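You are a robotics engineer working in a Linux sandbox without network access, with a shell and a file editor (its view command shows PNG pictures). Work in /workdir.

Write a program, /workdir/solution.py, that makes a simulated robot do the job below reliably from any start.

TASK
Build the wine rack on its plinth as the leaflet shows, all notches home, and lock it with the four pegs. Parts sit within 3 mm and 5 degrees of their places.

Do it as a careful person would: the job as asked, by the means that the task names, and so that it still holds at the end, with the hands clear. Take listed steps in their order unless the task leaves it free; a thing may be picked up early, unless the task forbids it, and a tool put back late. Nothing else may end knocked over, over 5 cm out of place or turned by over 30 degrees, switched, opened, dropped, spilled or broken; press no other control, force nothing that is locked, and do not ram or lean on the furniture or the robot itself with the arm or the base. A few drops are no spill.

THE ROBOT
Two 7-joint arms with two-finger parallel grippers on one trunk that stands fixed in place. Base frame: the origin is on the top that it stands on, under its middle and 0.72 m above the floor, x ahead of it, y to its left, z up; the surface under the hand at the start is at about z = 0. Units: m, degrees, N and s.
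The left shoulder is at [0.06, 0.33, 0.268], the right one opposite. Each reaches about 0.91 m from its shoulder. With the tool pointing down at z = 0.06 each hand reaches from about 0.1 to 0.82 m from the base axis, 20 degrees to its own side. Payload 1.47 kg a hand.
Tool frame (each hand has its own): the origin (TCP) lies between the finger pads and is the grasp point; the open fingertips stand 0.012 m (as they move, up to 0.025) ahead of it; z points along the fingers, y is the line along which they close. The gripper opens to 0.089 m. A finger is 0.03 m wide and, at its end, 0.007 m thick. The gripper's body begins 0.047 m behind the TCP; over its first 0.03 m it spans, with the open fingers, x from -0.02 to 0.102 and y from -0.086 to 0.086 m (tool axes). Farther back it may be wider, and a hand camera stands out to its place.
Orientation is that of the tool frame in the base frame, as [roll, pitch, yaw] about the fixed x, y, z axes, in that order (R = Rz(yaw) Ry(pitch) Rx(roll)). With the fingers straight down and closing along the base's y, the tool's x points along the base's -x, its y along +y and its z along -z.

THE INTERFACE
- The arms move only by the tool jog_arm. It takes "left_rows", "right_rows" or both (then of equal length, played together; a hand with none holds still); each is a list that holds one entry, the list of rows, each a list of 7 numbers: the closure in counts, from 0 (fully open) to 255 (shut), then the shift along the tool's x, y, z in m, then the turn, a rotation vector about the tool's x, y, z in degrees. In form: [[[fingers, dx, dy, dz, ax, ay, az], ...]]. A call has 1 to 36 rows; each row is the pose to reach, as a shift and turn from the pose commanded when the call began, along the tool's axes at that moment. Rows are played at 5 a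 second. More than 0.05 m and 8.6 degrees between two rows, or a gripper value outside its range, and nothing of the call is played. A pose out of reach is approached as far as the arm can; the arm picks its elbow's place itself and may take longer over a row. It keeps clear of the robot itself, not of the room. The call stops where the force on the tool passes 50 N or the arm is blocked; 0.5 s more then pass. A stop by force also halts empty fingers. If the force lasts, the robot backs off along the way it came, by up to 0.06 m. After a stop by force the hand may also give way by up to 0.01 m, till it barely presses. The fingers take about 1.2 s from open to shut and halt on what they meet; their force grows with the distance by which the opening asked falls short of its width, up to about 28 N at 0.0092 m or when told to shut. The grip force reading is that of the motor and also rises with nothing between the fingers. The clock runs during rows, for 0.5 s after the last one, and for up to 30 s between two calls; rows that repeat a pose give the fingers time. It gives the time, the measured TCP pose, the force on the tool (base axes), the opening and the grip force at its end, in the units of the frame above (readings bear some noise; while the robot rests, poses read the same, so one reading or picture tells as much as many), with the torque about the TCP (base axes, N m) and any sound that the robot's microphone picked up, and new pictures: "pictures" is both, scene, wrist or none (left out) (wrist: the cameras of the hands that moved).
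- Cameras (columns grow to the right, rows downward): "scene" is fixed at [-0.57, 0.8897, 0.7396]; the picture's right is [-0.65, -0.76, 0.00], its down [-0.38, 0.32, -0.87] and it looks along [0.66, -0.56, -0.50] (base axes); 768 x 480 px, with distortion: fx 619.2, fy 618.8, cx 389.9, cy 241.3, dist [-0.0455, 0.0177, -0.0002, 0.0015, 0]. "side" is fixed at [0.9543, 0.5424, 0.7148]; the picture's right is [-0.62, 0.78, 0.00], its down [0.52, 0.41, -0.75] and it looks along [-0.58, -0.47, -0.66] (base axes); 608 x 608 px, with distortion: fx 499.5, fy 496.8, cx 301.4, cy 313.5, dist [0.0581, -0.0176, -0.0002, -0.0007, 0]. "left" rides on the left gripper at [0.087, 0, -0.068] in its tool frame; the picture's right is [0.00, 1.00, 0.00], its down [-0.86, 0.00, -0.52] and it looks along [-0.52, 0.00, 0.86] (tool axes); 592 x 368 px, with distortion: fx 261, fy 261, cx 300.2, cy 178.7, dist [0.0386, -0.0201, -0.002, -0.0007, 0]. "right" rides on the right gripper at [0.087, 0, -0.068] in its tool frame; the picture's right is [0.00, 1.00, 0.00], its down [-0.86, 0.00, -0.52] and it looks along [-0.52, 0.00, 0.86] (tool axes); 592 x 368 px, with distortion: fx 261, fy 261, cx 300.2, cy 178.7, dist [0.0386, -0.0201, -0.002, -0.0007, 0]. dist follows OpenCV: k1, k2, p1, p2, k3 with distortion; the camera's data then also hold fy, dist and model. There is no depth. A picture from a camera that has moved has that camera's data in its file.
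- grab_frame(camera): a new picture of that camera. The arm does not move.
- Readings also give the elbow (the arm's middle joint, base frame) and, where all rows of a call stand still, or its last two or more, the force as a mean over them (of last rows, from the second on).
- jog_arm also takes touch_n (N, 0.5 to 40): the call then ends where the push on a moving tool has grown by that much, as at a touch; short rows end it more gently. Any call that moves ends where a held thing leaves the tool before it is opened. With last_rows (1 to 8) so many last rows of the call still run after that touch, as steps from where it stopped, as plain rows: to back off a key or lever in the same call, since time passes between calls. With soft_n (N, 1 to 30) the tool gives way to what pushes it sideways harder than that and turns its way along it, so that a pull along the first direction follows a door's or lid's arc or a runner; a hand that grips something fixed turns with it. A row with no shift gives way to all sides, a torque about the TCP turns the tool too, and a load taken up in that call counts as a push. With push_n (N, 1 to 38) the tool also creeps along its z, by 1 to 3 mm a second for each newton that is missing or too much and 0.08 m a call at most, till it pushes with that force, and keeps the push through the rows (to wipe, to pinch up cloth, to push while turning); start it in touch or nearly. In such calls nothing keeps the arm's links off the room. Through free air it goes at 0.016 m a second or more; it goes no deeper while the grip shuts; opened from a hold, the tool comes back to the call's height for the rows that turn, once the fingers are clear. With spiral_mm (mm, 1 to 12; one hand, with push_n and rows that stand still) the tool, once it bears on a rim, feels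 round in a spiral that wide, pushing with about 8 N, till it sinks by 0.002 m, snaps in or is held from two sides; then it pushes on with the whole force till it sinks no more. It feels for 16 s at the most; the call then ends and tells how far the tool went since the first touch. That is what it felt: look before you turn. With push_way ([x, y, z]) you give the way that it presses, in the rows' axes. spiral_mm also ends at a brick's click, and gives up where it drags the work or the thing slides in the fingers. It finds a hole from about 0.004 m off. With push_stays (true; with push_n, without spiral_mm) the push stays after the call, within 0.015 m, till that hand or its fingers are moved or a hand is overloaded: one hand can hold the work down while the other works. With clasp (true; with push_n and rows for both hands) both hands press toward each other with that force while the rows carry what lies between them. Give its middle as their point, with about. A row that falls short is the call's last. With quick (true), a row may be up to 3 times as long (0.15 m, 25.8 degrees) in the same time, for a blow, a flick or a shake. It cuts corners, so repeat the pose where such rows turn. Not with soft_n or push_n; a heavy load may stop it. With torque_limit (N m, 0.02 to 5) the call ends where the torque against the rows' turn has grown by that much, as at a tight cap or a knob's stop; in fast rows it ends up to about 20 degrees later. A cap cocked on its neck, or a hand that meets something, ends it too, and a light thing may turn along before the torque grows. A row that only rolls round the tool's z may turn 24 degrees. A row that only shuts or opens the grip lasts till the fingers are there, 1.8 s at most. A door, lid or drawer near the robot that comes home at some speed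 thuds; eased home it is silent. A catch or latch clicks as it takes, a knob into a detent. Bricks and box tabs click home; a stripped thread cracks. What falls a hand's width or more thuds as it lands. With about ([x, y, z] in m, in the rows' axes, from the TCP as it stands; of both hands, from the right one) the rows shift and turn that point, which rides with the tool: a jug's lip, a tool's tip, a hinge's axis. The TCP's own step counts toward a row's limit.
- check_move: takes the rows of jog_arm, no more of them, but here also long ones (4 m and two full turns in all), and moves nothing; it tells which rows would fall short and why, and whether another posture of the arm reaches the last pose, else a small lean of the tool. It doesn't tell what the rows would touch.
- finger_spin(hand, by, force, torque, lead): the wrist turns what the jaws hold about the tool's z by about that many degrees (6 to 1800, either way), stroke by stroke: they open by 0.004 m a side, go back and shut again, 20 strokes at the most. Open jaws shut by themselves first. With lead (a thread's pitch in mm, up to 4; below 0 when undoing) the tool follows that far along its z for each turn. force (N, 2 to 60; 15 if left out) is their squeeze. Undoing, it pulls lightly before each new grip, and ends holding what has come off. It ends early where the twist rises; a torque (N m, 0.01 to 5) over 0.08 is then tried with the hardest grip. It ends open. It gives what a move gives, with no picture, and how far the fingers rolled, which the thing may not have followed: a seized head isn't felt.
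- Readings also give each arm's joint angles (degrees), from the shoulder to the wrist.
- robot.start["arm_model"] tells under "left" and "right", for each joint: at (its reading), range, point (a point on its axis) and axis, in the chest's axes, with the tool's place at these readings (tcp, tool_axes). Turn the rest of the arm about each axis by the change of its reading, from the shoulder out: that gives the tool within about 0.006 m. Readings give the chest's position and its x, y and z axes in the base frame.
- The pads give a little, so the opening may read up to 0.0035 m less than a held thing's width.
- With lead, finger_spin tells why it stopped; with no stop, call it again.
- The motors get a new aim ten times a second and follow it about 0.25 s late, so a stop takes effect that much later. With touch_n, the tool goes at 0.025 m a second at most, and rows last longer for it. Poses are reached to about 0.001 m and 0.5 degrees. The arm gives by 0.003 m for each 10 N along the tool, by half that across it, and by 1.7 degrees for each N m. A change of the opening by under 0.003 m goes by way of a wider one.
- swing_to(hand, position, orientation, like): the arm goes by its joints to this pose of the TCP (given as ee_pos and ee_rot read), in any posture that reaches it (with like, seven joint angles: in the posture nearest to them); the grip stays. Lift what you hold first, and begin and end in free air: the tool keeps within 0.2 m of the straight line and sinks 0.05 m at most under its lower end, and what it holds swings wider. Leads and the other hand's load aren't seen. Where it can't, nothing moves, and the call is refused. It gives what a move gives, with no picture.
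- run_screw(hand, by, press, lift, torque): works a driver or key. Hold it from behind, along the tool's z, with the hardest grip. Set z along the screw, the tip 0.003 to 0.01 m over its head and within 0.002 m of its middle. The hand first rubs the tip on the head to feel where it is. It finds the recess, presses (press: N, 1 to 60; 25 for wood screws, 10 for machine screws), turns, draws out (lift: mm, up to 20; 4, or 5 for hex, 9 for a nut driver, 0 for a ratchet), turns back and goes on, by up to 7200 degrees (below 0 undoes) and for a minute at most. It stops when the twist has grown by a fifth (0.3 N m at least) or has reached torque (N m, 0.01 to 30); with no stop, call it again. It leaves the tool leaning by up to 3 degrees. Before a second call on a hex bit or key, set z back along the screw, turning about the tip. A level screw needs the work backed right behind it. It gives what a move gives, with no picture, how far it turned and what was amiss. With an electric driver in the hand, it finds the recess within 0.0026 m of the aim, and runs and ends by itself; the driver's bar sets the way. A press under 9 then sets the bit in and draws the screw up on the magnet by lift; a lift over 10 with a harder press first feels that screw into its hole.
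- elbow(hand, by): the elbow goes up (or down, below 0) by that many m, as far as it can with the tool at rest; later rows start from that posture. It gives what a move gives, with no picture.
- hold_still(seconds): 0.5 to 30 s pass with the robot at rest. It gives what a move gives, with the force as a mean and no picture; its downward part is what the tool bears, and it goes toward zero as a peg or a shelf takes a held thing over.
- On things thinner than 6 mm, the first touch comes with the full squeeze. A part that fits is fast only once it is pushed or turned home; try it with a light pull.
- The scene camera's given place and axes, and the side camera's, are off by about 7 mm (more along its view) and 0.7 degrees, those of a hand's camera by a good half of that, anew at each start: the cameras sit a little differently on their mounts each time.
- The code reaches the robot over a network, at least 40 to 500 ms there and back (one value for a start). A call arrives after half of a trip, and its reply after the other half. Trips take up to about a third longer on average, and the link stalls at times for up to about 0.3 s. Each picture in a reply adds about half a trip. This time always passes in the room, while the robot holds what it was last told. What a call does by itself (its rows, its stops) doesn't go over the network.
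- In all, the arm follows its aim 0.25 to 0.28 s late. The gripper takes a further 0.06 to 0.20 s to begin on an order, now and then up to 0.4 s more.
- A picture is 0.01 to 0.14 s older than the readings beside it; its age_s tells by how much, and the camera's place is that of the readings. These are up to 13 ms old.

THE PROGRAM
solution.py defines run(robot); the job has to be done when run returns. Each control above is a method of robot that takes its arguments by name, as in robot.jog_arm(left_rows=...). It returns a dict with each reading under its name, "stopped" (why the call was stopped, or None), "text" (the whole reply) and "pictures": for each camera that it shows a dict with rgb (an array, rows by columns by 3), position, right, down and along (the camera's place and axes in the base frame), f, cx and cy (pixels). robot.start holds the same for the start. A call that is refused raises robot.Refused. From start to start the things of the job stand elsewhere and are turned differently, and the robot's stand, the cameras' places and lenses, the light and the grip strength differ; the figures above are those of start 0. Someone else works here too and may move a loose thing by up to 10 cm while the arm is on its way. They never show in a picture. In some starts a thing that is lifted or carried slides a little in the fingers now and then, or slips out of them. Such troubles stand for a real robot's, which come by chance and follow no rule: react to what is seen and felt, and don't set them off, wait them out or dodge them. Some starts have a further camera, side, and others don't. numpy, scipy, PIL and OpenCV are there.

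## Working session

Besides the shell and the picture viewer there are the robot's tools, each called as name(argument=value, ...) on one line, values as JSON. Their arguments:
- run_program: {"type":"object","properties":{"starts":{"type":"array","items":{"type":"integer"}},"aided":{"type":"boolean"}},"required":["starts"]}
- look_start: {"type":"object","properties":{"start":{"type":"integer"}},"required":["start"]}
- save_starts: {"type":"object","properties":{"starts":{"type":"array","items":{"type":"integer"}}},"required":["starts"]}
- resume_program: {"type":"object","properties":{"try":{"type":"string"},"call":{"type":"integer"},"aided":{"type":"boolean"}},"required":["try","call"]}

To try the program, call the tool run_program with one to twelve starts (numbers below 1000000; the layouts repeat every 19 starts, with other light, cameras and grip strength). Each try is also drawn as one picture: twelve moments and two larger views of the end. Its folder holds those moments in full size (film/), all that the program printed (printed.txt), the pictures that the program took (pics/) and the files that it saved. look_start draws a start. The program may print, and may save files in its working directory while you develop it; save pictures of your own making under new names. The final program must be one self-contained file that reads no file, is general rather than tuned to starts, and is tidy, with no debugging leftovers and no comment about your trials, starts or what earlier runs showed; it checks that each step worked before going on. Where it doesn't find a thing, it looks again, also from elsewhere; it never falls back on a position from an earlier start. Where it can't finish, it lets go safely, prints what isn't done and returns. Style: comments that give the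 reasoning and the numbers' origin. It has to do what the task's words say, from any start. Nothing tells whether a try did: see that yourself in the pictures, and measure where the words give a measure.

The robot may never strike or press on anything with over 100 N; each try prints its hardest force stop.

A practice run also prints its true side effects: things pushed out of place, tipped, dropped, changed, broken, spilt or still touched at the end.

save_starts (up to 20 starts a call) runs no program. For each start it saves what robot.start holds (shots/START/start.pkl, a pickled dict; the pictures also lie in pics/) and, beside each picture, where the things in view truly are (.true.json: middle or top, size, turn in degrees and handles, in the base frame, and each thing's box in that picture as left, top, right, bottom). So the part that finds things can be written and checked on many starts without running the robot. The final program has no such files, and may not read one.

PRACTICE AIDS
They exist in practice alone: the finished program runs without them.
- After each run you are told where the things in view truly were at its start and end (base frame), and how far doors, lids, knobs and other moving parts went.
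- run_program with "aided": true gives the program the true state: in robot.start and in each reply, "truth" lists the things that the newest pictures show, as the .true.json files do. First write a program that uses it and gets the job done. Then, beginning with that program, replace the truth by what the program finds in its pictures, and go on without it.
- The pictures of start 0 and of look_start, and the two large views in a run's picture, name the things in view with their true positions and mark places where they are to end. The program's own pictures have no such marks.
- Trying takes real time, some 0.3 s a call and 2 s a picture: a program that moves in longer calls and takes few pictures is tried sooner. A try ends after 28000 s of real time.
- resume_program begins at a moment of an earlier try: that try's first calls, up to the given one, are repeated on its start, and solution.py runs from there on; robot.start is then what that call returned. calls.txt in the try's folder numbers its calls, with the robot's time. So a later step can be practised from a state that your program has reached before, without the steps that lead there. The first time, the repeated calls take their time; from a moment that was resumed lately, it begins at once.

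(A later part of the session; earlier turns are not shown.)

```bash
cd /workdir && grep -n "" runs/046_start127/calls.txt | sed -n '640,780p' | cut -c1-170
```

```text
640:640 1030.2 s grab_frame
641:641 1035.9 s swing_to
642:642 1037.6 s swing_to
643:643 1039.3 s swing_to
644:644 1041.0 s swing_to
645:645 1041.2 s grab_frame
646:646 1043.9 s swing_to
647:647 1046.5 s swing_to
648:648 1046.6 s grab_frame
649:649 1048.9 s swing_to
650:650 1051.0 s swing_to
651:651 1053.1 s swing_to
652:652 1055.1 s swing_to
653:653 1055.3 s grab_frame
654:654 1057.5 s swing_to
655:655 1059.3 s swing_to
656:656 1059.5 s grab_frame
657:657 1062.0 s swing_to
658:658 1064.1 s swing_to
659:659 1066.3 s swing_to
660:660 1066.5 s grab_frame
661:661 1069.5 s swing_to
662:662 1071.9 s swing_to
663:663 1074.4 s swing_to
664:664 1074.5 s grab_frame
665:665 1077.0 s swing_to
666:666 1077.2 s grab_frame
667:667 1079.4 s swing_to
668:668 1081.4 s swing_to
669:669 1083.4 s swing_to
670:670 1085.5 s swing_to
671:671 1085.6 s grab_frame
672:672 1092.0 s jog_arm
673:673 1095.0 s swing_to
674:674 1096.9 s swing_to
675:675 1098.3 s swing_to
676:676 1099.7 s swing_to
677:677 1099.8 s grab_frame
678:678 1101.0 s jog_arm
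679:679 1101.2 s grab_frame
680:680 1103.4 s jog_arm
681:681 1104.9 s jog_arm
682:682 1106.5 s jog_arm
683:683 1109.4 s jog_arm
684:684 1113.8 s swing_to
685:685 1115.3 s swing_to
686:686 1116.8 s swing_to
687:687 1118.2 s swing_to
688:688 1119.2 s swing_to
689:689 1122.4 s swing_to
690:690 1124.3 s swing_to
691:691 1126.3 s swing_to
692:692 1128.2 s swing_to
693:693 1128.4 s grab_frame
694:694 1128.6 s grab_frame
695:695 1130.3 s jog_arm
696:696 1131.4 s jog_arm
697:697 1132.2 s jog_arm
698:698 1135.9 s jog_arm
699:699 1137.4 s jog_arm
700:700 1138.9 s jog_arm
701:701 1140.1 s jog_arm
702:702 1143.8 s jog_arm
703:703 1145.0 s jog_arm
704:704 1146.5 s jog_arm
705:705 1148.6 s jog_arm
706:706 1151.1 s swing_to
707:707 1152.6 s swing_to
708:708 1154.4 s swing_to
709:709 1156.3 s swing_to
710:710 1156.5 s grab_frame
711:711 1157.9 s jog_arm
712:712 1158.1 s grab_frame
713:713 1160.3 s jog_arm
714:714 1161.7 s jog_arm
715:715 1163.4 s jog_arm
716:716 1166.3 s jog_arm
717:717 1168.8 s swing_to
718:718 1170.3 s swing_to
719:719 1172.1 s swing_to
720:720 1175.2 s swing_to
721:721 1175.4 s grab_frame
722:722 1175.7 s grab_frame
723:723 1177.3 s jog_arm
724:724 1178.4 s jog_arm
725:725 1179.3 s jog_arm
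726:726 1183.2 s jog_arm
727:727 1184.6 s jog_arm
728:728 1186.1 s jog_arm
729:729 1187.5 s jog_arm
730:730 1191.3 s jog_arm
731:731 1192.6 s jog_arm
732:732 1194.1 s jog_arm
733:733 1196.2 s jog_arm
734:734 1199.6 s swing_to
735:735 1201.3 s swing_to
736:736 1203.4 s swing_to
737:737 1205.6 s swing_to
738:738 1207.7 s swing_to
739:739 1209.3 s swing_to
740:740 1210.8 s swing_to
741:741 1210.9 s grab_frame
742:742 1212.1 s jog_arm
743:743 1212.3 s grab_frame
744:744 1214.5 s jog_arm
745:745 1216.0 s jog_arm
746:746 1217.7 s jog_arm
747:747 1221.0 s jog_arm
748:748 1223.2 s swing_to
749:749 1224.3 s swing_to
750:750 1225.5 s swing_to
751:751 1227.6 s swing_to
752:752 1228.6 s swing_to
753:753 1233.4 s swing_to
754:754 1236.2 s swing_to
755:755 1238.1 s swing_to
756:756 1239.9 s swing_to
757:757 1241.9 s swing_to
758:758 1242.0 s grab_frame
759:759 1242.3 s grab_frame
760:760 1243.8 s jog_arm
761:761 1244.9 s jog_arm
762:762 1246.0 s jog_arm
763:763 1249.8 s jog_arm
764:764 1251.8 s jog_arm
765:765 1253.2 s jog_arm
766:766 1255.1 s jog_arm
767:767 1258.7 s jog_arm
768:768 1259.9 s jog_arm
769:769 1261.4 s jog_arm
770:770 1262.3 s jog_arm
771:771 1264.1 s jog_arm
772:772 1266.8 s swing_to
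773:773 1269.4 s swing_to
774:774 1271.2 s swing_to
775:775 1273.0 s swing_to
776:776 1274.8 s swing_to
777:777 1275.0 s grab_frame
778:778 1276.9 s swing_to
779:779 1278.3 s swing_to
780:780 1281.5 s swing_to
```

```bash
cd /workdir && ls runs/046_start127/pics | grep png | tr '\n' ' '; cat dev/tr.py; cat dev/sheet.py
```

```text
000_left.png 000_right.png 000_scene.png 000_side.png 003_left.png 006_right.png 009_left.png 011_left.png 014_left.png 016_left.png 018_right.png 021_right.png 023_right.png 026_right.png 032_left.png 036_left.png 040_left.png 046_left.png 054_left.png 058_left.png 062_right.png 064_right.png 071_left.png 077_left.png 079_left.png 084_right.png 091_right.png 093_right.png 099_right.png 1000_right.png 1006_right.png 1011_right.png 1017_right.png 1020_right.png 1023_right.png 1029_right.png 102_right.png 1034_left.png 1036_left.png 1038_left.png 1041_left.png 1045_left.png 1049_left.png 1052_left.png 1055_left.png 1060_left.png 1066_left.png 1069_left.png 1071_right.png 1073_right.png 1078_left.png 1081_left.png 1086_left.png 1088_left.png 1093_right.png 1098_right.png 1101_right.png 1105_right.png 116_right.png 124_left.png 126_left.png 138_right.png 139_left.png 149_left.png 150_right.png 156_right.png 158_right.png 168_left.png 169_right.png 179_left.png 180_right.png 186_left.png 188_left.png 203_right.png 204_left.png 211_left.png 212_right.png 219_left.png 221_left.png 235_right.png 236_left.png 243_left.png 244_right.png 248_right.png 251_right.png 263_left.png 264_right.png 271_left.png 272_right.png 278_left.png 280_left.png 293_right.png 294_left.png 303_left.png 304_right.png 310_left.png 312_left.png 324_right.png 325_left.png 332_left.png 333_right.png 338_left.png 341_left.png 356_right.png 357_left.png 364_left.png 365_right.png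 368_left.png 370_left.png 382_right.png 383_left.png 390_left.png 391_right.png 398_left.png 400_left.png 410_right.png 411_left.png 421_left.png 422_right.png 427_left.png 429_left.png 442_right.png 443_left.png 450_left.png 451_right.png 454_left.png 456_left.png 472_right.png 473_left.png 482_left.png 483_right.png 489_left.png 491_left.png 500_right.png 501_left.png 511_left.png 512_right.png 518_left.png 520_left.png 534_right.png 535_left.png 543_left.png 544_right.png 551_right.png 553_right.png 566_left.png 567_right.png 589_left.png 590_right.png 597_right.png 600_right.png 604_right.png 607_right.png 611_right.png 616_left.png 621_left.png 627_left.png 630_left.png 635_right.png 638_right.png 641_right.png 643_right.png 645_left.png 648_left.png 651_left.png 654_left.png 658_left.png 661_right.png 664_right.png 669_left.png 672_left.png 675_left.png 680_left.png 685_left.png 689_left.png 695_right.png 697_right.png 702_left.png 705_left.png 710_left.png 713_left.png 717_right.png 722_right.png 724_right.png 729_right.png 735_right.png 737_right.png 751_left.png 753_right.png 769_right.png 771_right.png 780_left.png 781_right.png 801_right.png 803_right.png 818_left.png 819_right.png 838_left.png 842_right.png 845_left.png 850_right.png 857_left.png 861_left.png 867_left.png 870_left.png 873_left.png 877_right.png 880_right.png 883_right.png 888_right.png 893_left.png 896_left.png 899_left.png 904_left.png 909_left.png 913_left.png 915_right.png 917_right.png 922_left.png 925_left.png 930_left.png 932_left.png 937_right.png 941_right.png 944_right.png 948_right.png 952_right.png 956_right.png 961_left.png 965_left.png 970_left.png 974_left.png 977_left.png 980_left.png 985_left.png 988_left.png 991_left.png 997_right.png # dev: truth bodies and logs
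import json,glob,pickle,sys,numpy as np
sys.path.insert(0,'/workdir/dev')
import k
from k import *
SH={'dark top bar':BAR,'notched runner':RUNNER,'rack plinth':PLINTH,'scalloped rail':RAIL,'side panel':PANEL}
def things(s):
    seen={}
    for f in glob.glob(f'/workdir/shots/{s%19}/pics/*.true.json'):
        for t in json.load(open(f))['things']: seen[(t['name'],tuple(t['centre']))]=t
    return list(seen.values())
def truth(s):
    tr=things(s); out=[]
    for t in tr:
        if t['name'] in SH:
            sh=SH[t['name']]; c=t['centre']; out.append(Body(sh,flat(c[0],c[1],c[2]-t['size'][2]/2,t['yaw'])))
    p=np.array([t['centre'] for t in tr if t['name']=='side panel']).mean(0); famB=[t['yaw'] for t in tr if t['name']=='side panel'][0]!=0
    T=flat(p[0],p[1],0,180*famB)@shift(-0.469,0.365,0)
    out+=[Body(BENCH,T@flat(0.336,-0.05,0,-90)),Body(LEAFLET,T@flat(0.526,0.3335,0,-90)),Body(BLOCK,T@flat(0.213,-0.05,0,90)),
      Body(HOLDERS[0],T@flat(0.329,0.34,0,0)),Body(HOLDERS[1],T@flat(0.279,-0.365,0,0)),Body(HOLDERS[2],T@flat(0.469,-0.365,0,90))]
    return out
class Fake:
    Refused=RuntimeError
    def __init__(s,start): s.start=start
def mover(s,cls=None): return (cls or Mover)(Fake(pickle.load(open(f'/workdir/shots/{s%19}/start.pkl','rb'))))
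def load(s,files=None):
    m=mover(s); cams={h:Camera() for h in HANDS}; views=[]
    for f in files or [f'/workdir/runs/006_start{s}/log.pkl']:
      for l in pickle.load(open(f,'rb')):
        h,r,p=l[:3]; m.last=r; n=len(m.arm_balls[h][1])
        v=View(p,cams[h],m.tool(h),m.gap(h),np.vstack([m.fixed,m.balls_now(other(h)),m.balls_now(h)[:n-6]])); v.hand=h; v.tag=l[3] if len(l)>3 else ''; v.rgb=p['rgb']; views.append(v)
    for h in HANDS:
        vs=[v for v in views if v.hand==h]
        if vs: cams[h].learn_table(vs)
    return m,cams,views
def show(v,bodies,sc=2,allb=None,mask=True):
    im=cv2.resize(v.rgb[...,::-1] if hasattr(v,'rgb') else (v.smooth>>8).astype(np.uint8)[...,::-1],None,fx=sc,fy=sc,interpolation=cv2.INTER_CUBIC)
    if mask:
        cs=cv2.findContours(cv2.resize(v.clear,None,fx=sc,fy=sc,interpolation=0),cv2.RETR_LIST,cv2.CHAIN_APPROX_NONE)[0]; cv2.drawContours(im,cs,-1,(255,100,0),1)
    for b in bodies:
        o=Outline(v,b,allb or bodies)
        if len(o.marks)<1: continue
        o.measure(3); w,sure=o.wanted(np.zeros(12),0.7)
        for p,s_ in zip(v.project(o.marks[:,:3],b.pose)[0],sure):
            cv2.circle(im,tuple(int(x) for x in ((p+0.5)*sc-0.5)*16),12 if sc<3 else 20,(0,255,0) if s_>0.5 else (255,0,255),-1,cv2.LINE_AA,4)
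    return im
def sheet(ims,cols,out='/workdir/v/a.png'):
    h=max(i.shape[0] for i in ims); w=max(i.shape[1] for i in ims)
    ims=[cv2.copyMakeBorder(i,0,h-i.shape[0],0,w-i.shape[1],0) for i in ims]
    while len(ims)%cols: ims.append(ims[0]*0)
    cv2.imwrite(out,np.vstack([np.hstack(ims[k:k+cols]) for k in range(0,len(ims),cols)]))
def desc(T):
    e=Rotation.from_matrix(T[:3,:3]).as_euler('xyz',degrees=True); return '(%.1f %.1f %.1f | %.2f %.2f %.2f)'%(*T[:3,3]*1000,*e)
def orth(v,T,ur,vr,s=4,grid=10,gain=1.0,gam=1.0):
    U,V=np.meshgrid(np.arange(ur[0],ur[1],1/s),np.arange(vr[1],vr[0],-1/s))
    q=v.project(np.stack([U,V,0*U],-1)/1000,T)[0].astype(np.float32)
    im=cv2.remap((v.rgb if hasattr(v,'rgb') else (v.smooth>>8).astype(np.uint8))[...,::-1].copy(),q[...,0],q[...,1],cv2.INTER_CUBIC)
    im=np.clip(255*(im/255.*gain)**gam,0,255).astype(np.uint8); ov=im.copy()
    for a in range(int(np.ceil(ur[0]/grid))*grid,ur[1],grid):
        x=int(round((a-ur[0])*s));cv2.line(ov,(x,0),(x,9999),(255,255,0),1);cv2.putText(im,str(a),(x+2,10),0,0.35,(255,255,255),1)
    for a in range(int(np.ceil(vr[0]/grid))*grid,vr[1],grid):
        y=int(round((vr[1]-a)*s));cv2.line(ov,(0,y),(9999,y),(255,255,0),1);cv2.putText(im,str(a),(2,y-2),0,0.35,(255,255,255),1)
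    return cv2.addWeighted(im,0.8,ov,0.2,0)
def load0():
    m,cams,views=load(0,['runs/006_start0/log.pkl','runs/003_start0/log.pkl','runs/004_start0/log.pkl']); B=truth(0)
    P,E=pickle.load(open('/workdir/dev/fit0.pkl','rb'))
    for b,(n,T) in zip(B,P): b.pose=T
    for h in HANDS: cams[h].error=E[h]
    return m,cams,views,B
def edge_errors(pairs,shapes,far=0.3):
    # pairs: (view, bodies)
    acc={}
    for v,B in pairs:
        for b in B:
            if b.shape not in shapes: continue
            o=Outline(v,b,B)
            if len(o.marks)<4: continue
            o.measure(3); w,sure=o.wanted(np.zeros(12),1.5)
            for mk,r,wi,si in zip(o.marks,o.rows,w,sure):
                if np.linalg.norm(apply(b.pose,mk[:3])-v.eye)>far or si<0.4: continue
                p=mk[:3].copy(); d=mk[3:6]; sg=np.where(p<0,-1,1); sg[2]=1
                p=p*sg; d=d*sg; ax=np.argmax(abs(d))
                key=(b.shape.name,'xyz'[ax] if abs(d[ax])>0.999 else 'o',*[(int(round(p[i]*1e3)) if i!=ax else -1) if abs(d[ax])>0.999 else int(round(p[i]*100))*10 for i in range(3)])
                acc.setdefault(key,[]).append(np.r_[r[:3]*sg/1000,wi])
    for key in sorted(acc):
        A=np.array(acc[key])
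        if len(A)<12: continue
        N=A[:,:3].T@A[:,:3]+np.eye(3)*0.02*len(A); x=np.linalg.solve(N,A[:,:3].T@A[:,3])
        print(key,len(A),x.round(2),'rms %.2f'%np.std(A[:,3]-A[:,:3]@x))
SHAPES={s.name:s for s in list(KIT)+[BENCH]}
def lay(s): return [Body(SHAPES[n],T) for n,T in pickle.load(open(f'/workdir/dev/lay/{s%19}.pkl','rb'))]
import functools,os
@functools.lru_cache
def pic_files(d):
    ns=sorted(int(os.path.basename(f)[:-4]) for f in glob.glob(d+'/views/*.pkl'))
    fs=sorted((f for f in glob.glob(d+'/pics/*.png') if not os.path.basename(f).startswith('000') and 'scene' not in f),key=lambda f:int(os.path.basename(f).split('_')[0]))
    return dict(zip(ns[::-1],fs[::-1]))
def loadview(d,n,cams=None):
    import os
    x=pickle.load(open(f'{d}/views/{n:03d}.pkl','rb')); v=View.__new__(View); v.__dict__.update({k:y for k,y in x.items() if k!='clear'})
    f=pic_files(d)[n]; v.rgb=cv2.imread(f)[...,::-1].copy()
    v.smooth=cv2.GaussianBlur(v.rgb.astype(np.uint16)*256,(0,0),0.7); v._cells=None
    v.free=cv2.imdecode(x['free'],0) if 'free' in x else 255*np.unpackbits(x['clear'])[:v.rgb.shape[0]*v.rgb.shape[1]].reshape(v.rgb.shape[:2])
    if cams is not None and v.hand in cams: v.camera=cams[v.hand]
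    else:
        v.camera=Camera(); v.camera.error,v.camera.table,m=x['cam']; v.camera.given=[m]; v.camera.known=True
        if cams is not None: cams[v.hand]=v.camera
    v.B=[Body(SHAPES[n_],T) for n_,T in x['bodies']]
    return v
def loadrun(d,ns=None):
    cams={}; ns=ns or sorted(pic_files(d))
    return [loadview(d,n,cams) for n in ns[::-1]][::-1]
def crop(v,p,half=40,sc=4,bodies=(),allb=None):
    im=show(v,bodies,sc,allb,mask=False); c=v.project(np.array([p]))[0][0]*sc
    im=cv2.getRectSubPix(im,(2*half*sc,2*half*sc),tuple(map(float,c))); cv2.putText(im,'#%s'%getattr(v,'n',''),(4,14),0,0.5,(0,255,255),1); return im

def top(B,S=260,x0=-0.15,y0=0.85,W=1.7,H=1.25):
    im=np.full((int(H*S),int(W*S),3),255,np.uint8)
    px=lambda p:np.c_[(y0-p[:,1])*S,(H+x0-p[:,0])*S]
    col={'yellow':(40,190,230),'red':(40,60,200),'brown':(40,60,90),'grey':(150,150,150),'white':(230,210,190),'table':(215,230,240)}
    for b in sorted(B,key=lambda b:(b.shape is not BENCH,b.shape.colour!='grey',b.shape is not PLINTH,b.shape is PEG)):
        for i,c in enumerate(apply(b.pose,box_corners(b.shape.boxes))):
            cc=col[b.shape.colour] if b.shape is not PEG else (255,0,0)
            if b.shape is BENCH and i: cc=(120,200,120)
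            if b.shape is BENCH and i==3: continue
            cv2.fillConvexPoly(im,cv2.convexHull((px(c)*16).astype(np.int32)),cc,cv2.LINE_AA,4)
    for y in (.33,-.33):
        c=tuple(px(np.array([[.06,y]]))[0].astype(int).tolist()); cv2.circle(im,c,int(.055*S),(0,0,0),-1); cv2.circle(im,c,int(.71*S),(0,0,0),1)
    cv2.circle(im,tuple(px(np.array([[0,0.]]))[0].astype(int).tolist()),int(.06*S),(0,0,0),-1)
    return im

class _P(pickle.Pickler):
    def __init__(s,f): super().__init__(f); s.objs=[]
    def persistent_id(s,o):
        if isinstance(o,Shape): return ('s',o.name)
        if isinstance(o,Place): return ('p',o.number)
        if isinstance(o,(Body,Camera)):
            if not any(o is x for x in s.objs): s.objs.append(o)
            return (type(o).__name__,[o is x for x in s.objs].index(True))
class _U(pickle.Unpickler):
    def __init__(s,f): super().__init__(f); s.objs={}
    def persistent_load(s,p):
        if p[0]=='s': return SHAPES[p[1]]
        if p[0]=='p': return PLACES[p[1]]
        c=globals()[p[0]]; return s.objs.setdefault(p[1],c.__new__(c))
SKIP=('robot','arms','arm_balls','fixed','barred','views','last')
def checkpoint(w):
    os.makedirs('cp',exist_ok=True)
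    d={k:x for k,x in w.__dict__.items() if k not in SKIP}; d['last']={k:x for k,x in w.last.items() if k not in('pictures','arm_model')}
    with open('cp/%03d.pkl'%w.robot.n,'wb') as f:
        p=_P(f); p.dump(d); i=0
        while i<len(p.objs): p.dump(p.objs[i].__dict__); i+=1
    w.note('== checkpoint',len(w.built),'cpu',round(time.process_time()))
def restore(w,path):
    with open(path,'rb') as f:
        u=_U(f); d=u.load(); i=0
        while i<len(u.objs): x=u.load(); u.objs[i].__dict__.update(x); i+=1
    w.__dict__.update(d); w.views=[]; w.rounds=d.get('rounds',1); return w

def cp(d,n,cls=None):
    w=(cls or Builder)(Fake(pickle.load(open(f'/workdir/runs/{d}/start.pkl','rb')))); w.robot.n=n
    return restore(w,f'/workdir/runs/{d}/cp/{n:03d}.pkl')
import cv2,sys,numpy as np
# sheet.py out cols scale files...
out,cols,sc=sys.argv[1],int(sys.argv[2]),float(sys.argv[3])
ims=[]
for f in sys.argv[4:]:
    i=cv2.imread(f); i=cv2.resize(i,None,fx=sc,fy=sc,interpolation=cv2.INTER_CUBIC if sc>1 else cv2.INTER_AREA)
    cv2.putText(i,f.split('/')[-1][:-4],(4,14),0,0.5,(0,255,255),1); ims.append(i)
h=max(i.shape[0] for i in ims); w=max(i.shape[1] for i in ims)
ims=[cv2.copyMakeBorder(i,0,h-i.shape[0],0,w-i.shape[1],0) for i in ims]
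while len(ims)%cols: ims.append(ims[0]*0)
cv2.imwrite(out,np.vstack([np.hstack(ims[k:k+cols]) for k in range(0,len(ims),cols)]))
```

```bash
cd /workdir && P=runs/046_start127/pics; python3 dev/sheet.py v/a.png 2 1.3 $P/551_right.png $P/553_right.png $P/566_left.png $P/567_right.png $P/589_left.png $P/590_right.png $P/597_right.png $P/600_right.png; sed -n '495,560p' runs/046_start127/calls.txt
```

```text
495 800.6 s swing_to
496 802.7 s swing_to
497 804.2 s swing_to
498 805.7 s swing_to
499 805.9 s grab_frame
500 807.1 s jog_arm
501 807.2 s grab_frame
502 809.4 s jog_arm
503 810.9 s jog_arm
504 812.6 s jog_arm
505 815.7 s jog_arm
506 817.6 s swing_to
507 819.7 s swing_to
508 821.2 s swing_to
509 824.2 s swing_to
510 826.2 s swing_to
511 828.2 s swing_to
512 830.2 s swing_to
513 830.4 s grab_frame
514 830.9 s grab_frame
515 832.7 s jog_arm
516 833.8 s jog_arm
517 834.7 s jog_arm
518 836.2 s jog_arm
519 837.1 s jog_arm
520 838.0 s jog_arm
521 839.6 s jog_arm
522 840.5 s jog_arm
523 841.4 s jog_arm
524 843.0 s jog_arm
525 844.0 s jog_arm
526 844.8 s jog_arm
527 847.6 s jog_arm
528 850.7 s jog_arm
529 852.2 s jog_arm
530 854.1 s jog_arm
531 855.6 s jog_arm
532 858.5 s jog_arm
533 862.0 s jog_arm
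534 863.1 s jog_arm
535 864.5 s jog_arm
536 864.7 s grab_frame
537 865.0 s grab_frame
538 867.1 s jog_arm
539 868.8 s jog_arm
540 870.8 s swing_to
541 872.6 s swing_to
542 875.0 s swing_to
543 875.2 s grab_frame
544 876.7 s swing_to
545 878.5 s swing_to
546 878.7 s grab_frame
547 880.4 s swing_to
548 882.0 s swing_to
549 883.5 s swing_to
550 883.7 s grab_frame
551 885.9 s swing_to
552 887.9 s swing_to
553 888.0 s grab_frame
554 890.2 s swing_to
555 891.8 s swing_to
556 893.4 s swing_to
557 893.5 s grab_frame
558 896.7 s swing_to
559 898.5 s swing_to
560 900.3 s swing_to
```

View /workdir/v/a.png

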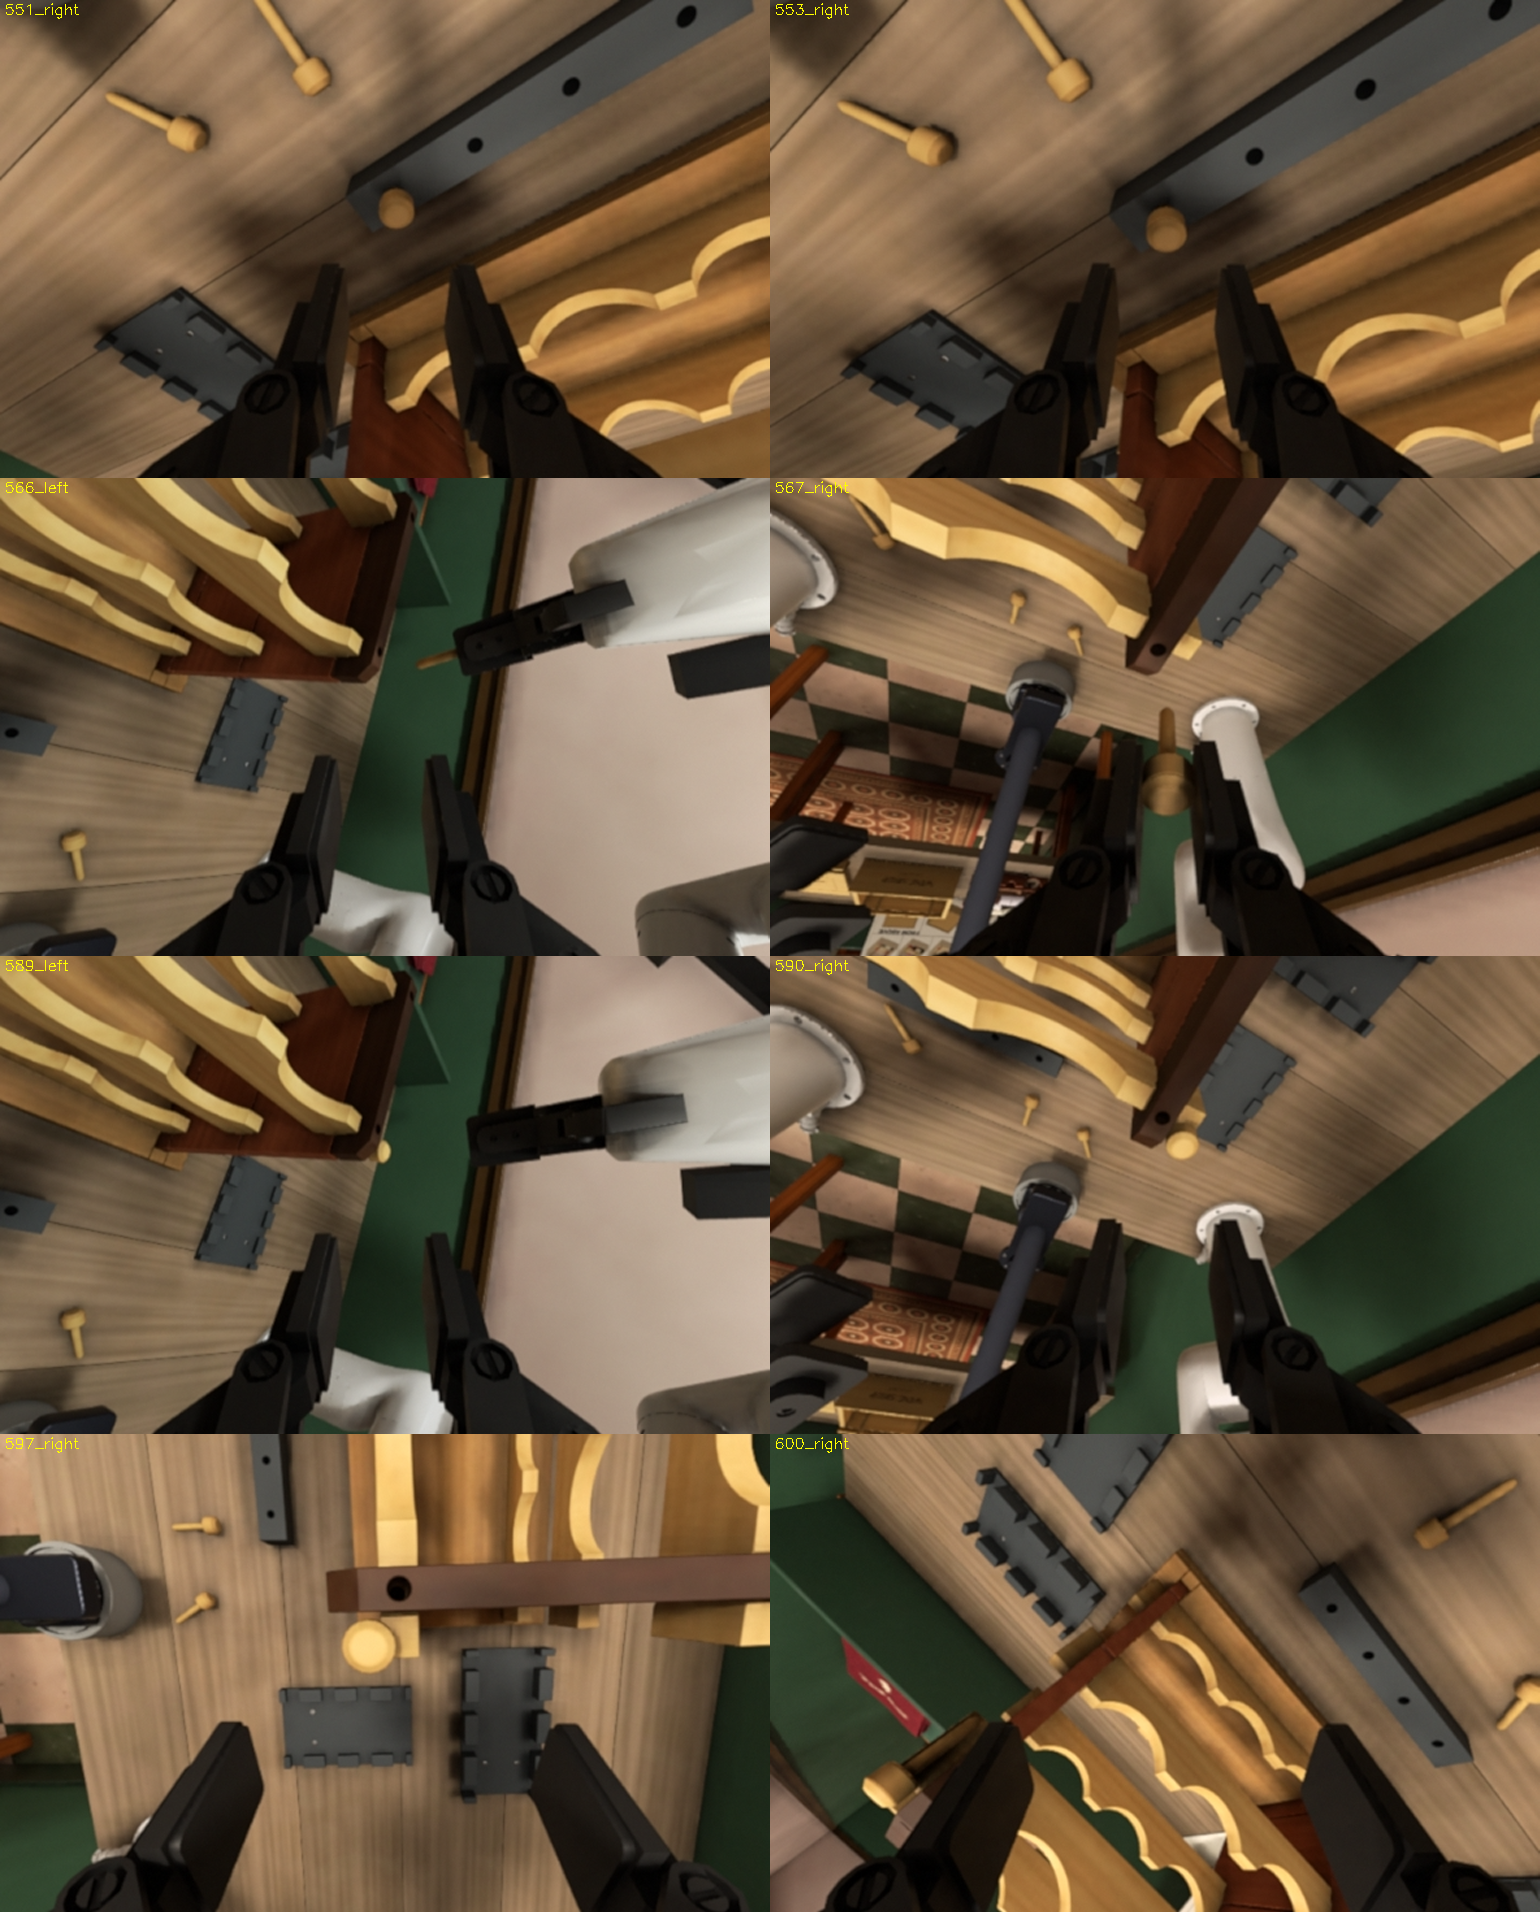

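```bash
cd /workdir; cat src/50_sight.py; cat runs/046_start127/pics/566_left.json
```

```text
# ---------------------------------------------------------------- pictures

# Each material as a chain of (log R/G, log G/B, log G), from lit to shaded, less the same three for the table top.
# Taken against the table, they hold for any colour cast and exposure.
COLOURS = {
    "table": [(-0.04, -0.01, 0.4), (0, 0, 0), (0.01, 0.01, -0.45), (0.02, 0.05, -0.9), (0.03, 0.08, -1.4)],
    "yellow": [(-0.09, 0.14, 0.65), (-0.03, 0.22, 0.42), (0.07, 0.26, 0.2), (0.12, 0.30, -0.2), (0.15, 0.37, -0.5),
               (0.20, 0.45, -0.9), (0.26, 0.50, -1.4)],
    "red": [(0.30, 0.06, 0.05), (0.42, 0.16, -0.35), (0.52, 0.26, -0.9), (0.58, 0.34, -1.3), (0.67, 0.25, -1.9),
            (0.72, 0.12, -2.4)],
    "brown": [(0.09, -0.05, -0.55), (0.17, 0.02, -0.85), (0.25, 0.12, -1.2), (0.32, 0.22, -1.6), (0.30, 0.12, -2.3)],
    "grey": [(-0.22, -0.24, -0.3), (-0.20, -0.22, -0.8), (-0.15, -0.17, -1.3), (-0.06, -0.08, -2.0)],
    "white": [(-0.20, -0.22, 0.75), (-0.14, -0.14, 0.45), (-0.12, -0.10, 0.0)],
    "green": [(-0.46, -0.04, 0.1), (-0.50, 0.10, -0.6), (-0.45, 0.10, -1.3), (-0.19, 0.15, -0.9), (-0.19, 0.15, -0.4)],
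}
TONE_LOW, TONE_STEP, TONE_COUNT = np.array([-0.7, -0.45, -2.8]), np.array([0.025, 0.025, 0.15]), (64, 48, 26)


@functools.lru_cache(None)
def colour_tables(table):
    """For each material, how likely each cell of the tone space is to show it, given the table's tone.

    In a bright picture the channels run into white one by one: sharply in some cameras, in a bend in others."""
    spread, to_channels = np.array([0.035, 0.04, 0.22]), np.array([(1, 0, 0), (0, 0, -1), (1, 1, 1)])
    cells = np.indices(TONE_COUNT).reshape(3, -1).T * TONE_STEP + TONE_LOW + table
    level, far = np.minimum(np.exp(table @ to_channels) / 265, 0.97), []
    for chain in COLOURS.values():
        ratios, shown = np.exp(np.vstack([np.linspace(a, b, 12) for a, b in zip(chain, chain[1:])]) @ to_channels), []
        for sharpness in (30, 5):
            light = (ratios * level) ** sharpness / (1 - level ** sharpness)
            shown.append(tones(np.minimum(265 * (light / (1 + light)) ** (1 / sharpness) - 6, 255)))
        far.append(KDTree(np.vstack(shown) / spread).query(cells / spread, distance_upper_bound=10)[0])
    likely = np.exp(-1.5 * np.array(far))
    return dict(zip(COLOURS, (likely / (likely.sum(0) + math.exp(-9))).astype(np.float32)))


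# Brightness and two differences of hue. These count double at an edge, since shadows make none.
OPPOSED = np.array([(1 / 3, 1 / 3, 1 / 3), (0.82, -0.82, 0), (0.47, 0.47, -0.94)], np.float32).T


def tones(rgb):
    r, g, b = np.moveaxis(np.log(rgb.astype(np.float32) + 6), -1, 0)  # 6 counts tame the grain in the dark
    return np.stack([r - g, g - b, g], -1)


def sample(image, pixels):
    """The image's values at pixel positions of any array shape."""
    flat_pixels = pixels.reshape(-1, 2).astype(np.float32)
    padded = np.zeros((-(-len(flat_pixels) // 512) * 512 or 512, 2), np.float32)
    padded[:len(flat_pixels)] = flat_pixels
    values = cv2.remap(image, padded.reshape(-1, 512, 2), None, cv2.INTER_LINEAR)
    return values.reshape(len(padded), -1)[:len(flat_pixels)].reshape(pixels.shape[:-1] + image.shape[2:])


def box_corners(boxes):
    return np.stack([boxes[:, (0, 1, 2), pick] for pick in itertools.product((0, 1), repeat=3)], 1)


class Camera:
    """What is learnt about a hand's camera: its given place on the hand, how far it is off that, the table's tone."""

    def __init__(self):
        self.given, self.error, self.known, self.table = [], np.eye(4), False, None

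    @property
    def mount(self):
        """The tool's reading is noisier than the camera's, so their relation is averaged over all pictures."""
        first = self.given[0]
        return first @ twist(np.mean([untwist(inverse(first) @ t) for t in self.given], 0))

    def learn_table(self, views):
        """The table's tone is the commonest one near that of pale wood under warm light."""
        found = np.vstack([tones(view.smooth[:230:4, ::4] / 256).reshape(-1, 3) for view in views])
        found = found[found[:, 2] > 3.9]
        centre = np.array([0.23, 0.29])
        for window in (0.14, 0.11, 0.08, 0.06, 0.05, 0.04, 0.04):
            near = np.linalg.norm(found[:, :2] - centre, axis=1) < window
            if near.sum() > 50:
                centre = np.median(found[near, :2], axis=0)
                self.table = np.median(found[near], axis=0)
        if self.table is None:
            raise Trouble("no table top in the pictures")


class View:
    """A picture from a hand's camera, with how far it sees past the robot's own parts (`free`, in steps of DEPTH)."""

    DEPTH = 0.004

    def __init__(self, picture, camera, tool, gap, balls):
        self.camera = camera
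        self.given = pose(picture["position"], np.array([picture[k] for k in ("right", "down", "along")]).T)
        camera.given.append(inverse(tool) @ self.given)
        self.tool = self.given @ inverse(camera.mount)
        self.focal = np.array([picture["f"], picture.get("fy", picture["f"])])
        self.centre, self.dist = np.array([picture["cx"], picture["cy"]]), picture.get("dist", [0] * 5)
        self.smooth = cv2.GaussianBlur(picture["rgb"].astype(np.uint16) * 256, (0, 0), 0.7)
        self._cells = None
        self.free = np.full(self.smooth.shape[:2], 255, np.uint8)
        pixels, depth = self.project(balls[:, :3])
        for i in np.argsort(balls[:, 3] - depth):
            if depth[i] > balls[i, 3] and pixels[i, 0] > -1e4:  # toward the picture's edge a ball shows as an ellipse
                stretch = np.linalg.norm(balls[i, :3] - self.eye) / depth[i]
                radius = (balls[i, 3] + 0.004) * self.focal[0] / depth[i] * stretch ** 0.7
                front = np.clip((depth[i] - balls[i, 3] - 0.01) / self.DEPTH, 0, 254)
                cv2.circle(self.free, tuple(int(v) for v in pixels[i]), int(radius), int(front), -1)
        self.blot_boxes(self.free, self.tool, finger_boxes(gap), 0.0015 if camera.known else 0.006)
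        self.free[:2] = self.free[-2:] = self.free[:, :2] = self.free[:, -2:] = 0

    @property
    def clear(self):
        return self.free // 255

    def shows(self, pixels, depth):
        """Whether the robot leaves the sight free at some pixels, up to a depth."""
        column, row = np.moveaxis(pixels + 0.5, -1, 0).astype(np.int32)
        free = self.free.take(np.ravel_multi_index((row, column), self.free.shape, "clip"))
        return free > np.clip(depth / self.DEPTH, 0, 254)

    @property
    def pose(self):
        return self.given @ self.camera.error

    @property
    def eye(self):
        return self.pose[:3, 3]

    def project(self, points, where=None):
        """Pixels and depths of points (in the frame of `where`, if given); behind the camera, far off the picture."""
        local = apply(inverse(self.pose) if where is None else inverse(self.pose) @ where, points)
        depth = local[..., 2]
        x, y = local[..., 0] / np.maximum(depth, 1e-3), local[..., 1] / np.maximum(depth, 1e-3)
        k1, k2, p1, p2, k3 = self.dist
        r2 = np.minimum(x * x + y * y, 2.2)  # the lens model holds no farther than the picture's corners
        bend = 1 + r2 * (k1 + r2 * (k2 + r2 * k3))
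        pixels = np.stack([x * bend + 2 * p1 * x * y + p2 * (r2 + 2 * x * x),
                           y * bend + p1 * (r2 + 2 * y * y) + 2 * p2 * x * y], -1) * self.focal + self.centre
        pixels[depth < 0.01] = -1e5
        return pixels, depth

    def blot_boxes(self, mask, where, boxes, margin, above=-np.inf):
        """Clears the mask where boxes show, or only what of them is above a height."""
        corners = apply(where, box_corners(boxes + (-margin, margin)))
        pixels, depth = self.project(np.maximum(corners[corners[..., 2].max(1) > above], (-np.inf, -np.inf, above)))
        for corners, front in zip(pixels, depth > 0.01):
            if front.sum() > 2:
                hull = cv2.convexHull(np.clip(corners[front], -5000, 5000).round().astype(np.int32))
                cv2.fillConvexPoly(mask, hull, 0)

    def mask_without(self, bodies, margin, above=-np.inf):
        mask = self.clear
        for body in bodies:
            self.blot_boxes(mask, body.pose, body.shape.boxes, margin, above)
        return mask

    def colour(self, name, pixels=None):
        """How likely the given pixels, or all, are to show a material."""
        if self._cells is None:
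            cells = np.round((tones(self.smooth / 256) - self.camera.table - TONE_LOW) / TONE_STEP).astype(np.int32)
            self._cells = np.ravel_multi_index(np.moveaxis(cells, -1, 0), TONE_COUNT, mode="clip").astype(np.int32)
        likely = colour_tables(tuple(self.camera.table))[name]
        if pixels is None:
            return likely.take(self._cells)
        column, row = np.moveaxis(pixels + 0.5, -1, 0).astype(np.int32)
        return likely.take(self._cells.take(row * self._cells.shape[1] + column, mode="clip"))

    def lit(self, name):
        """The same, weighted toward the bright top faces, which alone lie at one height in all pictures."""
        top = {"yellow": 0.35, "red": -0.3, "brown": -0.7}.get(name)
        if top is None:
            return self.colour(name)
        green = self.smooth[..., 1].astype(np.float32) / 256 + 6
        return self.colour(name) * np.minimum(green / math.exp(self.camera.table[2] + top), 1.1)


# ---------------------------------------------------------------- fitting shapes to the edges in pictures

def meets(eye, points, boxes):
    """At what share of the way from an eye to each point (n, 3) each box (m, 3, 2) is met, as (m, n); 1 if it isn't.

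    Eye and points may also be given once for each box."""
    enter, leave = 0.0, 1.0
    for axis in range(3):
        start = np.reshape(eye[..., axis], (-1, 1))
        scale = 1 / (points[..., axis] - start + 1e-12)
        a, b = (boxes[:, axis, :1] - start) * scale, (boxes[:, axis, 1:] - start) * scale
        enter, leave = np.maximum(enter, np.minimum(a, b)), np.minimum(leave, np.maximum(a, b))
    return np.where(enter < leave, enter, 1)


def expected(view, bodies, colour):
    """What a view would show of some bodies: how high the surface is at each pixel, and whether it has a colour."""
    size = view.free.shape[::-1]
    pixels = np.indices(np.array(size[::-1]) // 2).reshape(2, -1).T[:, None, ::-1] * 2 + 0.5  # half size will do
    lens = np.vstack([np.c_[np.diag(view.focal), view.centre], Z])
    rays = cv2.undistortPoints(pixels, lens, np.array(view.dist, float))[:, 0]
    ends = apply(view.pose, 2 * np.c_[rays, np.ones(len(rays))])
    share, coloured = np.ones(len(ends)), np.zeros(len(ends))
    for body in bodies:
        line = apply(inverse(body.pose), np.vstack([view.eye, ends]))
        near = np.flatnonzero(meets(line[0], line[1:], body.shape.bounds[None])[0] < share)
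        met = meets(line[0], line[1:][near], body.shape.boxes).min(0)
        coloured[near[met < share[near]]] = body.shape.colour == colour
        share[near] = np.minimum(share[near], met)
    height = view.eye[2] + share * (ends[:, 2] - view.eye[2])
    return [cv2.resize(image.reshape(size[1] // 2, -1).astype(np.float32), size) for image in (height, coloured)]


def in_sight(view, body, points, bodies):
    """Which points on a body the view shows: inside its mask and behind nothing."""
    seen = view.shows(*view.project(points, body.pose))
    if seen.any():
        blockers = [body] + [b for b in bodies if b is not body]
        poses = np.array([b.pose for b in blockers])
        ends = apply(body.pose, points[seen])
        line = np.vstack([view.eye, ends + 0.002 * unit(view.eye - ends)])  # stops short of the body's own skin
        local = (line - poses[:, None, :3, 3]) @ poses[:, :3, :3]
        near = meets(local[:, 0], local[:, 1:], np.array([b.shape.bounds for b in blockers])) < 1
        hidden = np.zeros(len(ends), bool)
        for i in np.flatnonzero(near.any(1)):
            boxes = blockers[i].shape.boxes + np.array([0.0004, -0.0004]) * (i == 0)
            hidden[near[i]] |= meets(local[i, 0], local[i, 1:][near[i]], boxes).min(0) < 1
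        seen[seen] = ~hidden
    return seen


class Outline:
    """The edges of one body that one view should show, and what the picture shows across them."""

    def __init__(self, view, body, bodies, leader=None):
        self.view, self.body, self.leader = view, body, leader or body
        eye = apply(inverse(body.pose), view.eye)
        marks = body.shape.marks_from(eye)
        facing = (unit(eye - marks[:, :3])[:, None] * marks[:, 6:].reshape(-1, 2, 3)).sum(2)
        keep = ~((facing > 0) & (facing < 0.12)).any(1)  # the two edges of a face seen that flat blur into one
        keep[keep] = in_sight(view, body, marks[keep, :3], bodies)
        self.marks, facing = marks[keep], facing[keep]
        self.crease = (facing > 0).all(1)
        normals = self.marks[:, 6:].reshape(-1, 2, 3)
        rise = normals @ body.pose[2, :3]
        # The face that counts is the one in sight, or of two the upper one, which is the brighter.
        first = np.where(self.crease, rise[:, 0] >= rise[:, 1], facing[:, 0] > 0)[:, None]
        face, rest = np.where(first, normals[:, 0], normals[:, 1]), np.where(first, normals[:, 1], normals[:, 0])
        self.off_face = unit(rest - face * (rest * face).sum(1, keepdims=True))
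        self.shaded = self.crease & (abs(rise[:, 0] - rise[:, 1]) > 0.6)

    def measure(self, reach):
        """Looks `reach` pixels to both sides of each mark and keeps the three best edges there."""
        view, where, points = self.view, self.body.pose, self.marks[:, :3]
        triples = np.array([points, points + 1e-4 * self.marks[:, 3:6], points + 1e-4 * self.off_face])
        (pixels, ahead, outside), depth = view.project(triples, where)
        normal = unit((ahead - pixels)[:, ::-1] * (1, -1))
        normal *= np.where(((outside - pixels) * normal).sum(1) < 0, -1, 1)[:, None]
        steps = np.arange(-2 * reach - 4, 2 * reach + 5) / 2
        across = pixels[:, None] + steps[:, None] * normal[:, None]
        rgb = sample(view.smooth, across).astype(np.float32)
        slope = (rgb[:, 4:-2] - rgb[:, 2:-4]) / (rgb[..., 1].mean(1)[:, None, None] + 20 * 256) @ OPPOSED
        strength = np.sqrt(np.einsum("nsc,nsc->ns", slope, slope))
        left, middle, right = strength[:, :-2], strength[:, 1:-1], strength[:, 2:]
        offsets = steps[4:-4] + 0.25 * np.clip((right - left) / np.maximum(2 * middle - left - right, 1e-6), -1, 1)
        own, clear = view.colour(self.body.shape.colour, across), view.shows(across, depth[0, :, None])
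        inner, outer = own[:, :-8], own[:, 8:]
        fitting = np.where(self.crease[:, None], np.minimum(inner, outer), inner * (1 - 0.5 * outer))
        weights = (middle >= left) & (middle > right) & clear[:, :-8] & clear[:, 8:]
        weights = weights * middle ** 2 / (middle ** 2 + 0.06 ** 2) * (0.15 + 0.85 * fitting)
        weights *= np.where(self.shaded[:, None] & (slope[:, 1:-1, 0] > 0), 0.2, 1)
        best = np.argsort(-weights, axis=1)[:, :3]
        self.offsets, self.weights = np.take_along_axis(offsets, best, 1), np.take_along_axis(weights, best, 1)
        # How each mark moves along its normal with a twist of the body that leads it, and with one of the camera.
        relation, points = inverse(view.pose) @ self.leader.pose, apply(inverse(self.leader.pose) @ where, points)
        local = apply(relation, points)
        pull = np.c_[normal, -(normal * local[:, :2]).sum(1) / local[:, 2]] * view.focal[0] / local[:, 2:]
        on_body = pull @ relation[:3, :3]
        self.rows = np.c_[on_body, np.cross(points, on_body), -pull, -np.cross(local, pull)]

    def wanted(self, motion, blur):
        """How far each mark should move after a motion of body and camera, and how sure that is."""
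        share = self.weights * np.exp(-0.5 * ((self.offsets - (self.rows @ motion)[:, None]) / blur) ** 2)
        total = share.sum(1)
        return (share * self.offsets).sum(1) / (total + 1e-9), total / (total + 0.15)


def play(along, across, up, roll, pitch, yaw):
    """How far a pose may be off, in mm and degrees about its own axes, as weights for a fit."""
    return np.diag(1 / np.r_[np.array([along, across, up]) / 1000, np.radians([roll, pitch, yaw])] ** 2)


def about(weights, relation):
    """Weights that were meant in another frame, for a body that has the pose `relation` in that frame."""
    r = relation[:3, :3]
    change = np.block([[r, np.cross(np.eye(3), relation[:3, 3]) @ r], [0 * r, r]])
    return change.T @ weights @ change


# The share of a body's marks that found an edge, their number, and the share among those that fix its least sure axis.
Match = collections.namedtuple("Match", "share count weakest")


def fit(priors, views, bodies, reach=6, cameras=False, alone=False):
    """Moves bodies, and with `cameras` the cameras' mounts too, till their edges lie on those in the views.

    `priors` gives each body a pose that it is drawn to and the weights of that pull. Marks take all edges within
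    reach into account at first and then ever fewer. The edges of what is built on a body count as its own, unless
    it is fitted `alone`. Returns a Match for each body."""
    free = list(priors) + list({view.camera: None for view in views})
    pulls = list(priors.values()) + [(np.eye(4), play(4, 4, 4, 0.4, 0.4, 0.4))] * (len(free) - len(priors))
    size = 6 * len(free) if cameras else 6 * len(priors)
    members = [(b, b) for b in priors] + [(b, b.base) for b in bodies if b.base in priors and not alone]
    weights, outlines = block_diag(*[w for _, w in pulls]), []
    for stage, near in enumerate((reach, max(3, reach // 2), 3)):
        if stage < 2:
            outlines = [o for o in (Outline(v, b, bodies, leader) for b, leader in members for v in views)
                        if len(o.marks) > 3]
        slots = [np.r_[np.arange(6) + 6 * free.index(o.leader), np.arange(6) + 6 * free.index(o.view.camera)]
                 for o in outlines]
        for outline in outlines:
            outline.measure(near)
        now = [thing.pose if thing in priors else thing.error for thing in free]
        off = np.concatenate([untwist(inverse(t) @ home) for t, (home, _) in zip(now, pulls)])
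        motion = np.zeros(6 * len(free))
        for blur in np.geomspace(0.6 * near if stage < 2 else 1.0, 0.8 if stage < 2 else 0.6, 7 if stage < 2 else 3):
            normal, target = weights.copy(), weights @ off
            for outline, slot in zip(outlines, slots):
                wanted, sure = outline.wanted(motion[slot], blur)
                weighted = outline.rows.T * sure / (1 + blur ** 2)
                normal[np.ix_(slot, slot)] += weighted @ outline.rows
                target[slot] += weighted @ wanted
            motion[:size] = np.linalg.solve(normal[:size, :size], target[:size])
        for thing, step in zip(free, motion.reshape(-1, 6)):
            if thing in priors:
                thing.pose = thing.pose @ twist(step)
            else:
                thing.error = thing.error @ twist(step)
    found = {body: [np.zeros((0, 4))] for body in priors}
    for outline, slot in zip(outlines, slots):
        found[outline.leader].append(np.c_[outline.wanted(motion[slot], 0.7)[1], unit(outline.rows[:, :3]) ** 2])
    found = {body: np.vstack(marks) for body, marks in found.items()}
    return {body: Match(m[:, 0].sum() / max(len(m), 1), len(m),
                        ((m[:, 0] @ m[:, 1:] + 0.5) / (m[:, 1:].sum(0) + 1)).min())
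            for body, m in found.items()}
{"position": [0.224, 0.1925, 0.4275], "right": [0.2239, -0.4138, 0.8824], "down": [-0.9382, -0.3366, 0.0801], "along": [0.264, -0.8458, -0.4636], "f": 261.0, "cx": 300.2, "cy": 178.7, "fy": 261.0, "dist": [0.0386, -0.0201, -0.002, -0.0007, 0], "model": "radial", "age_s": 0.043}
```

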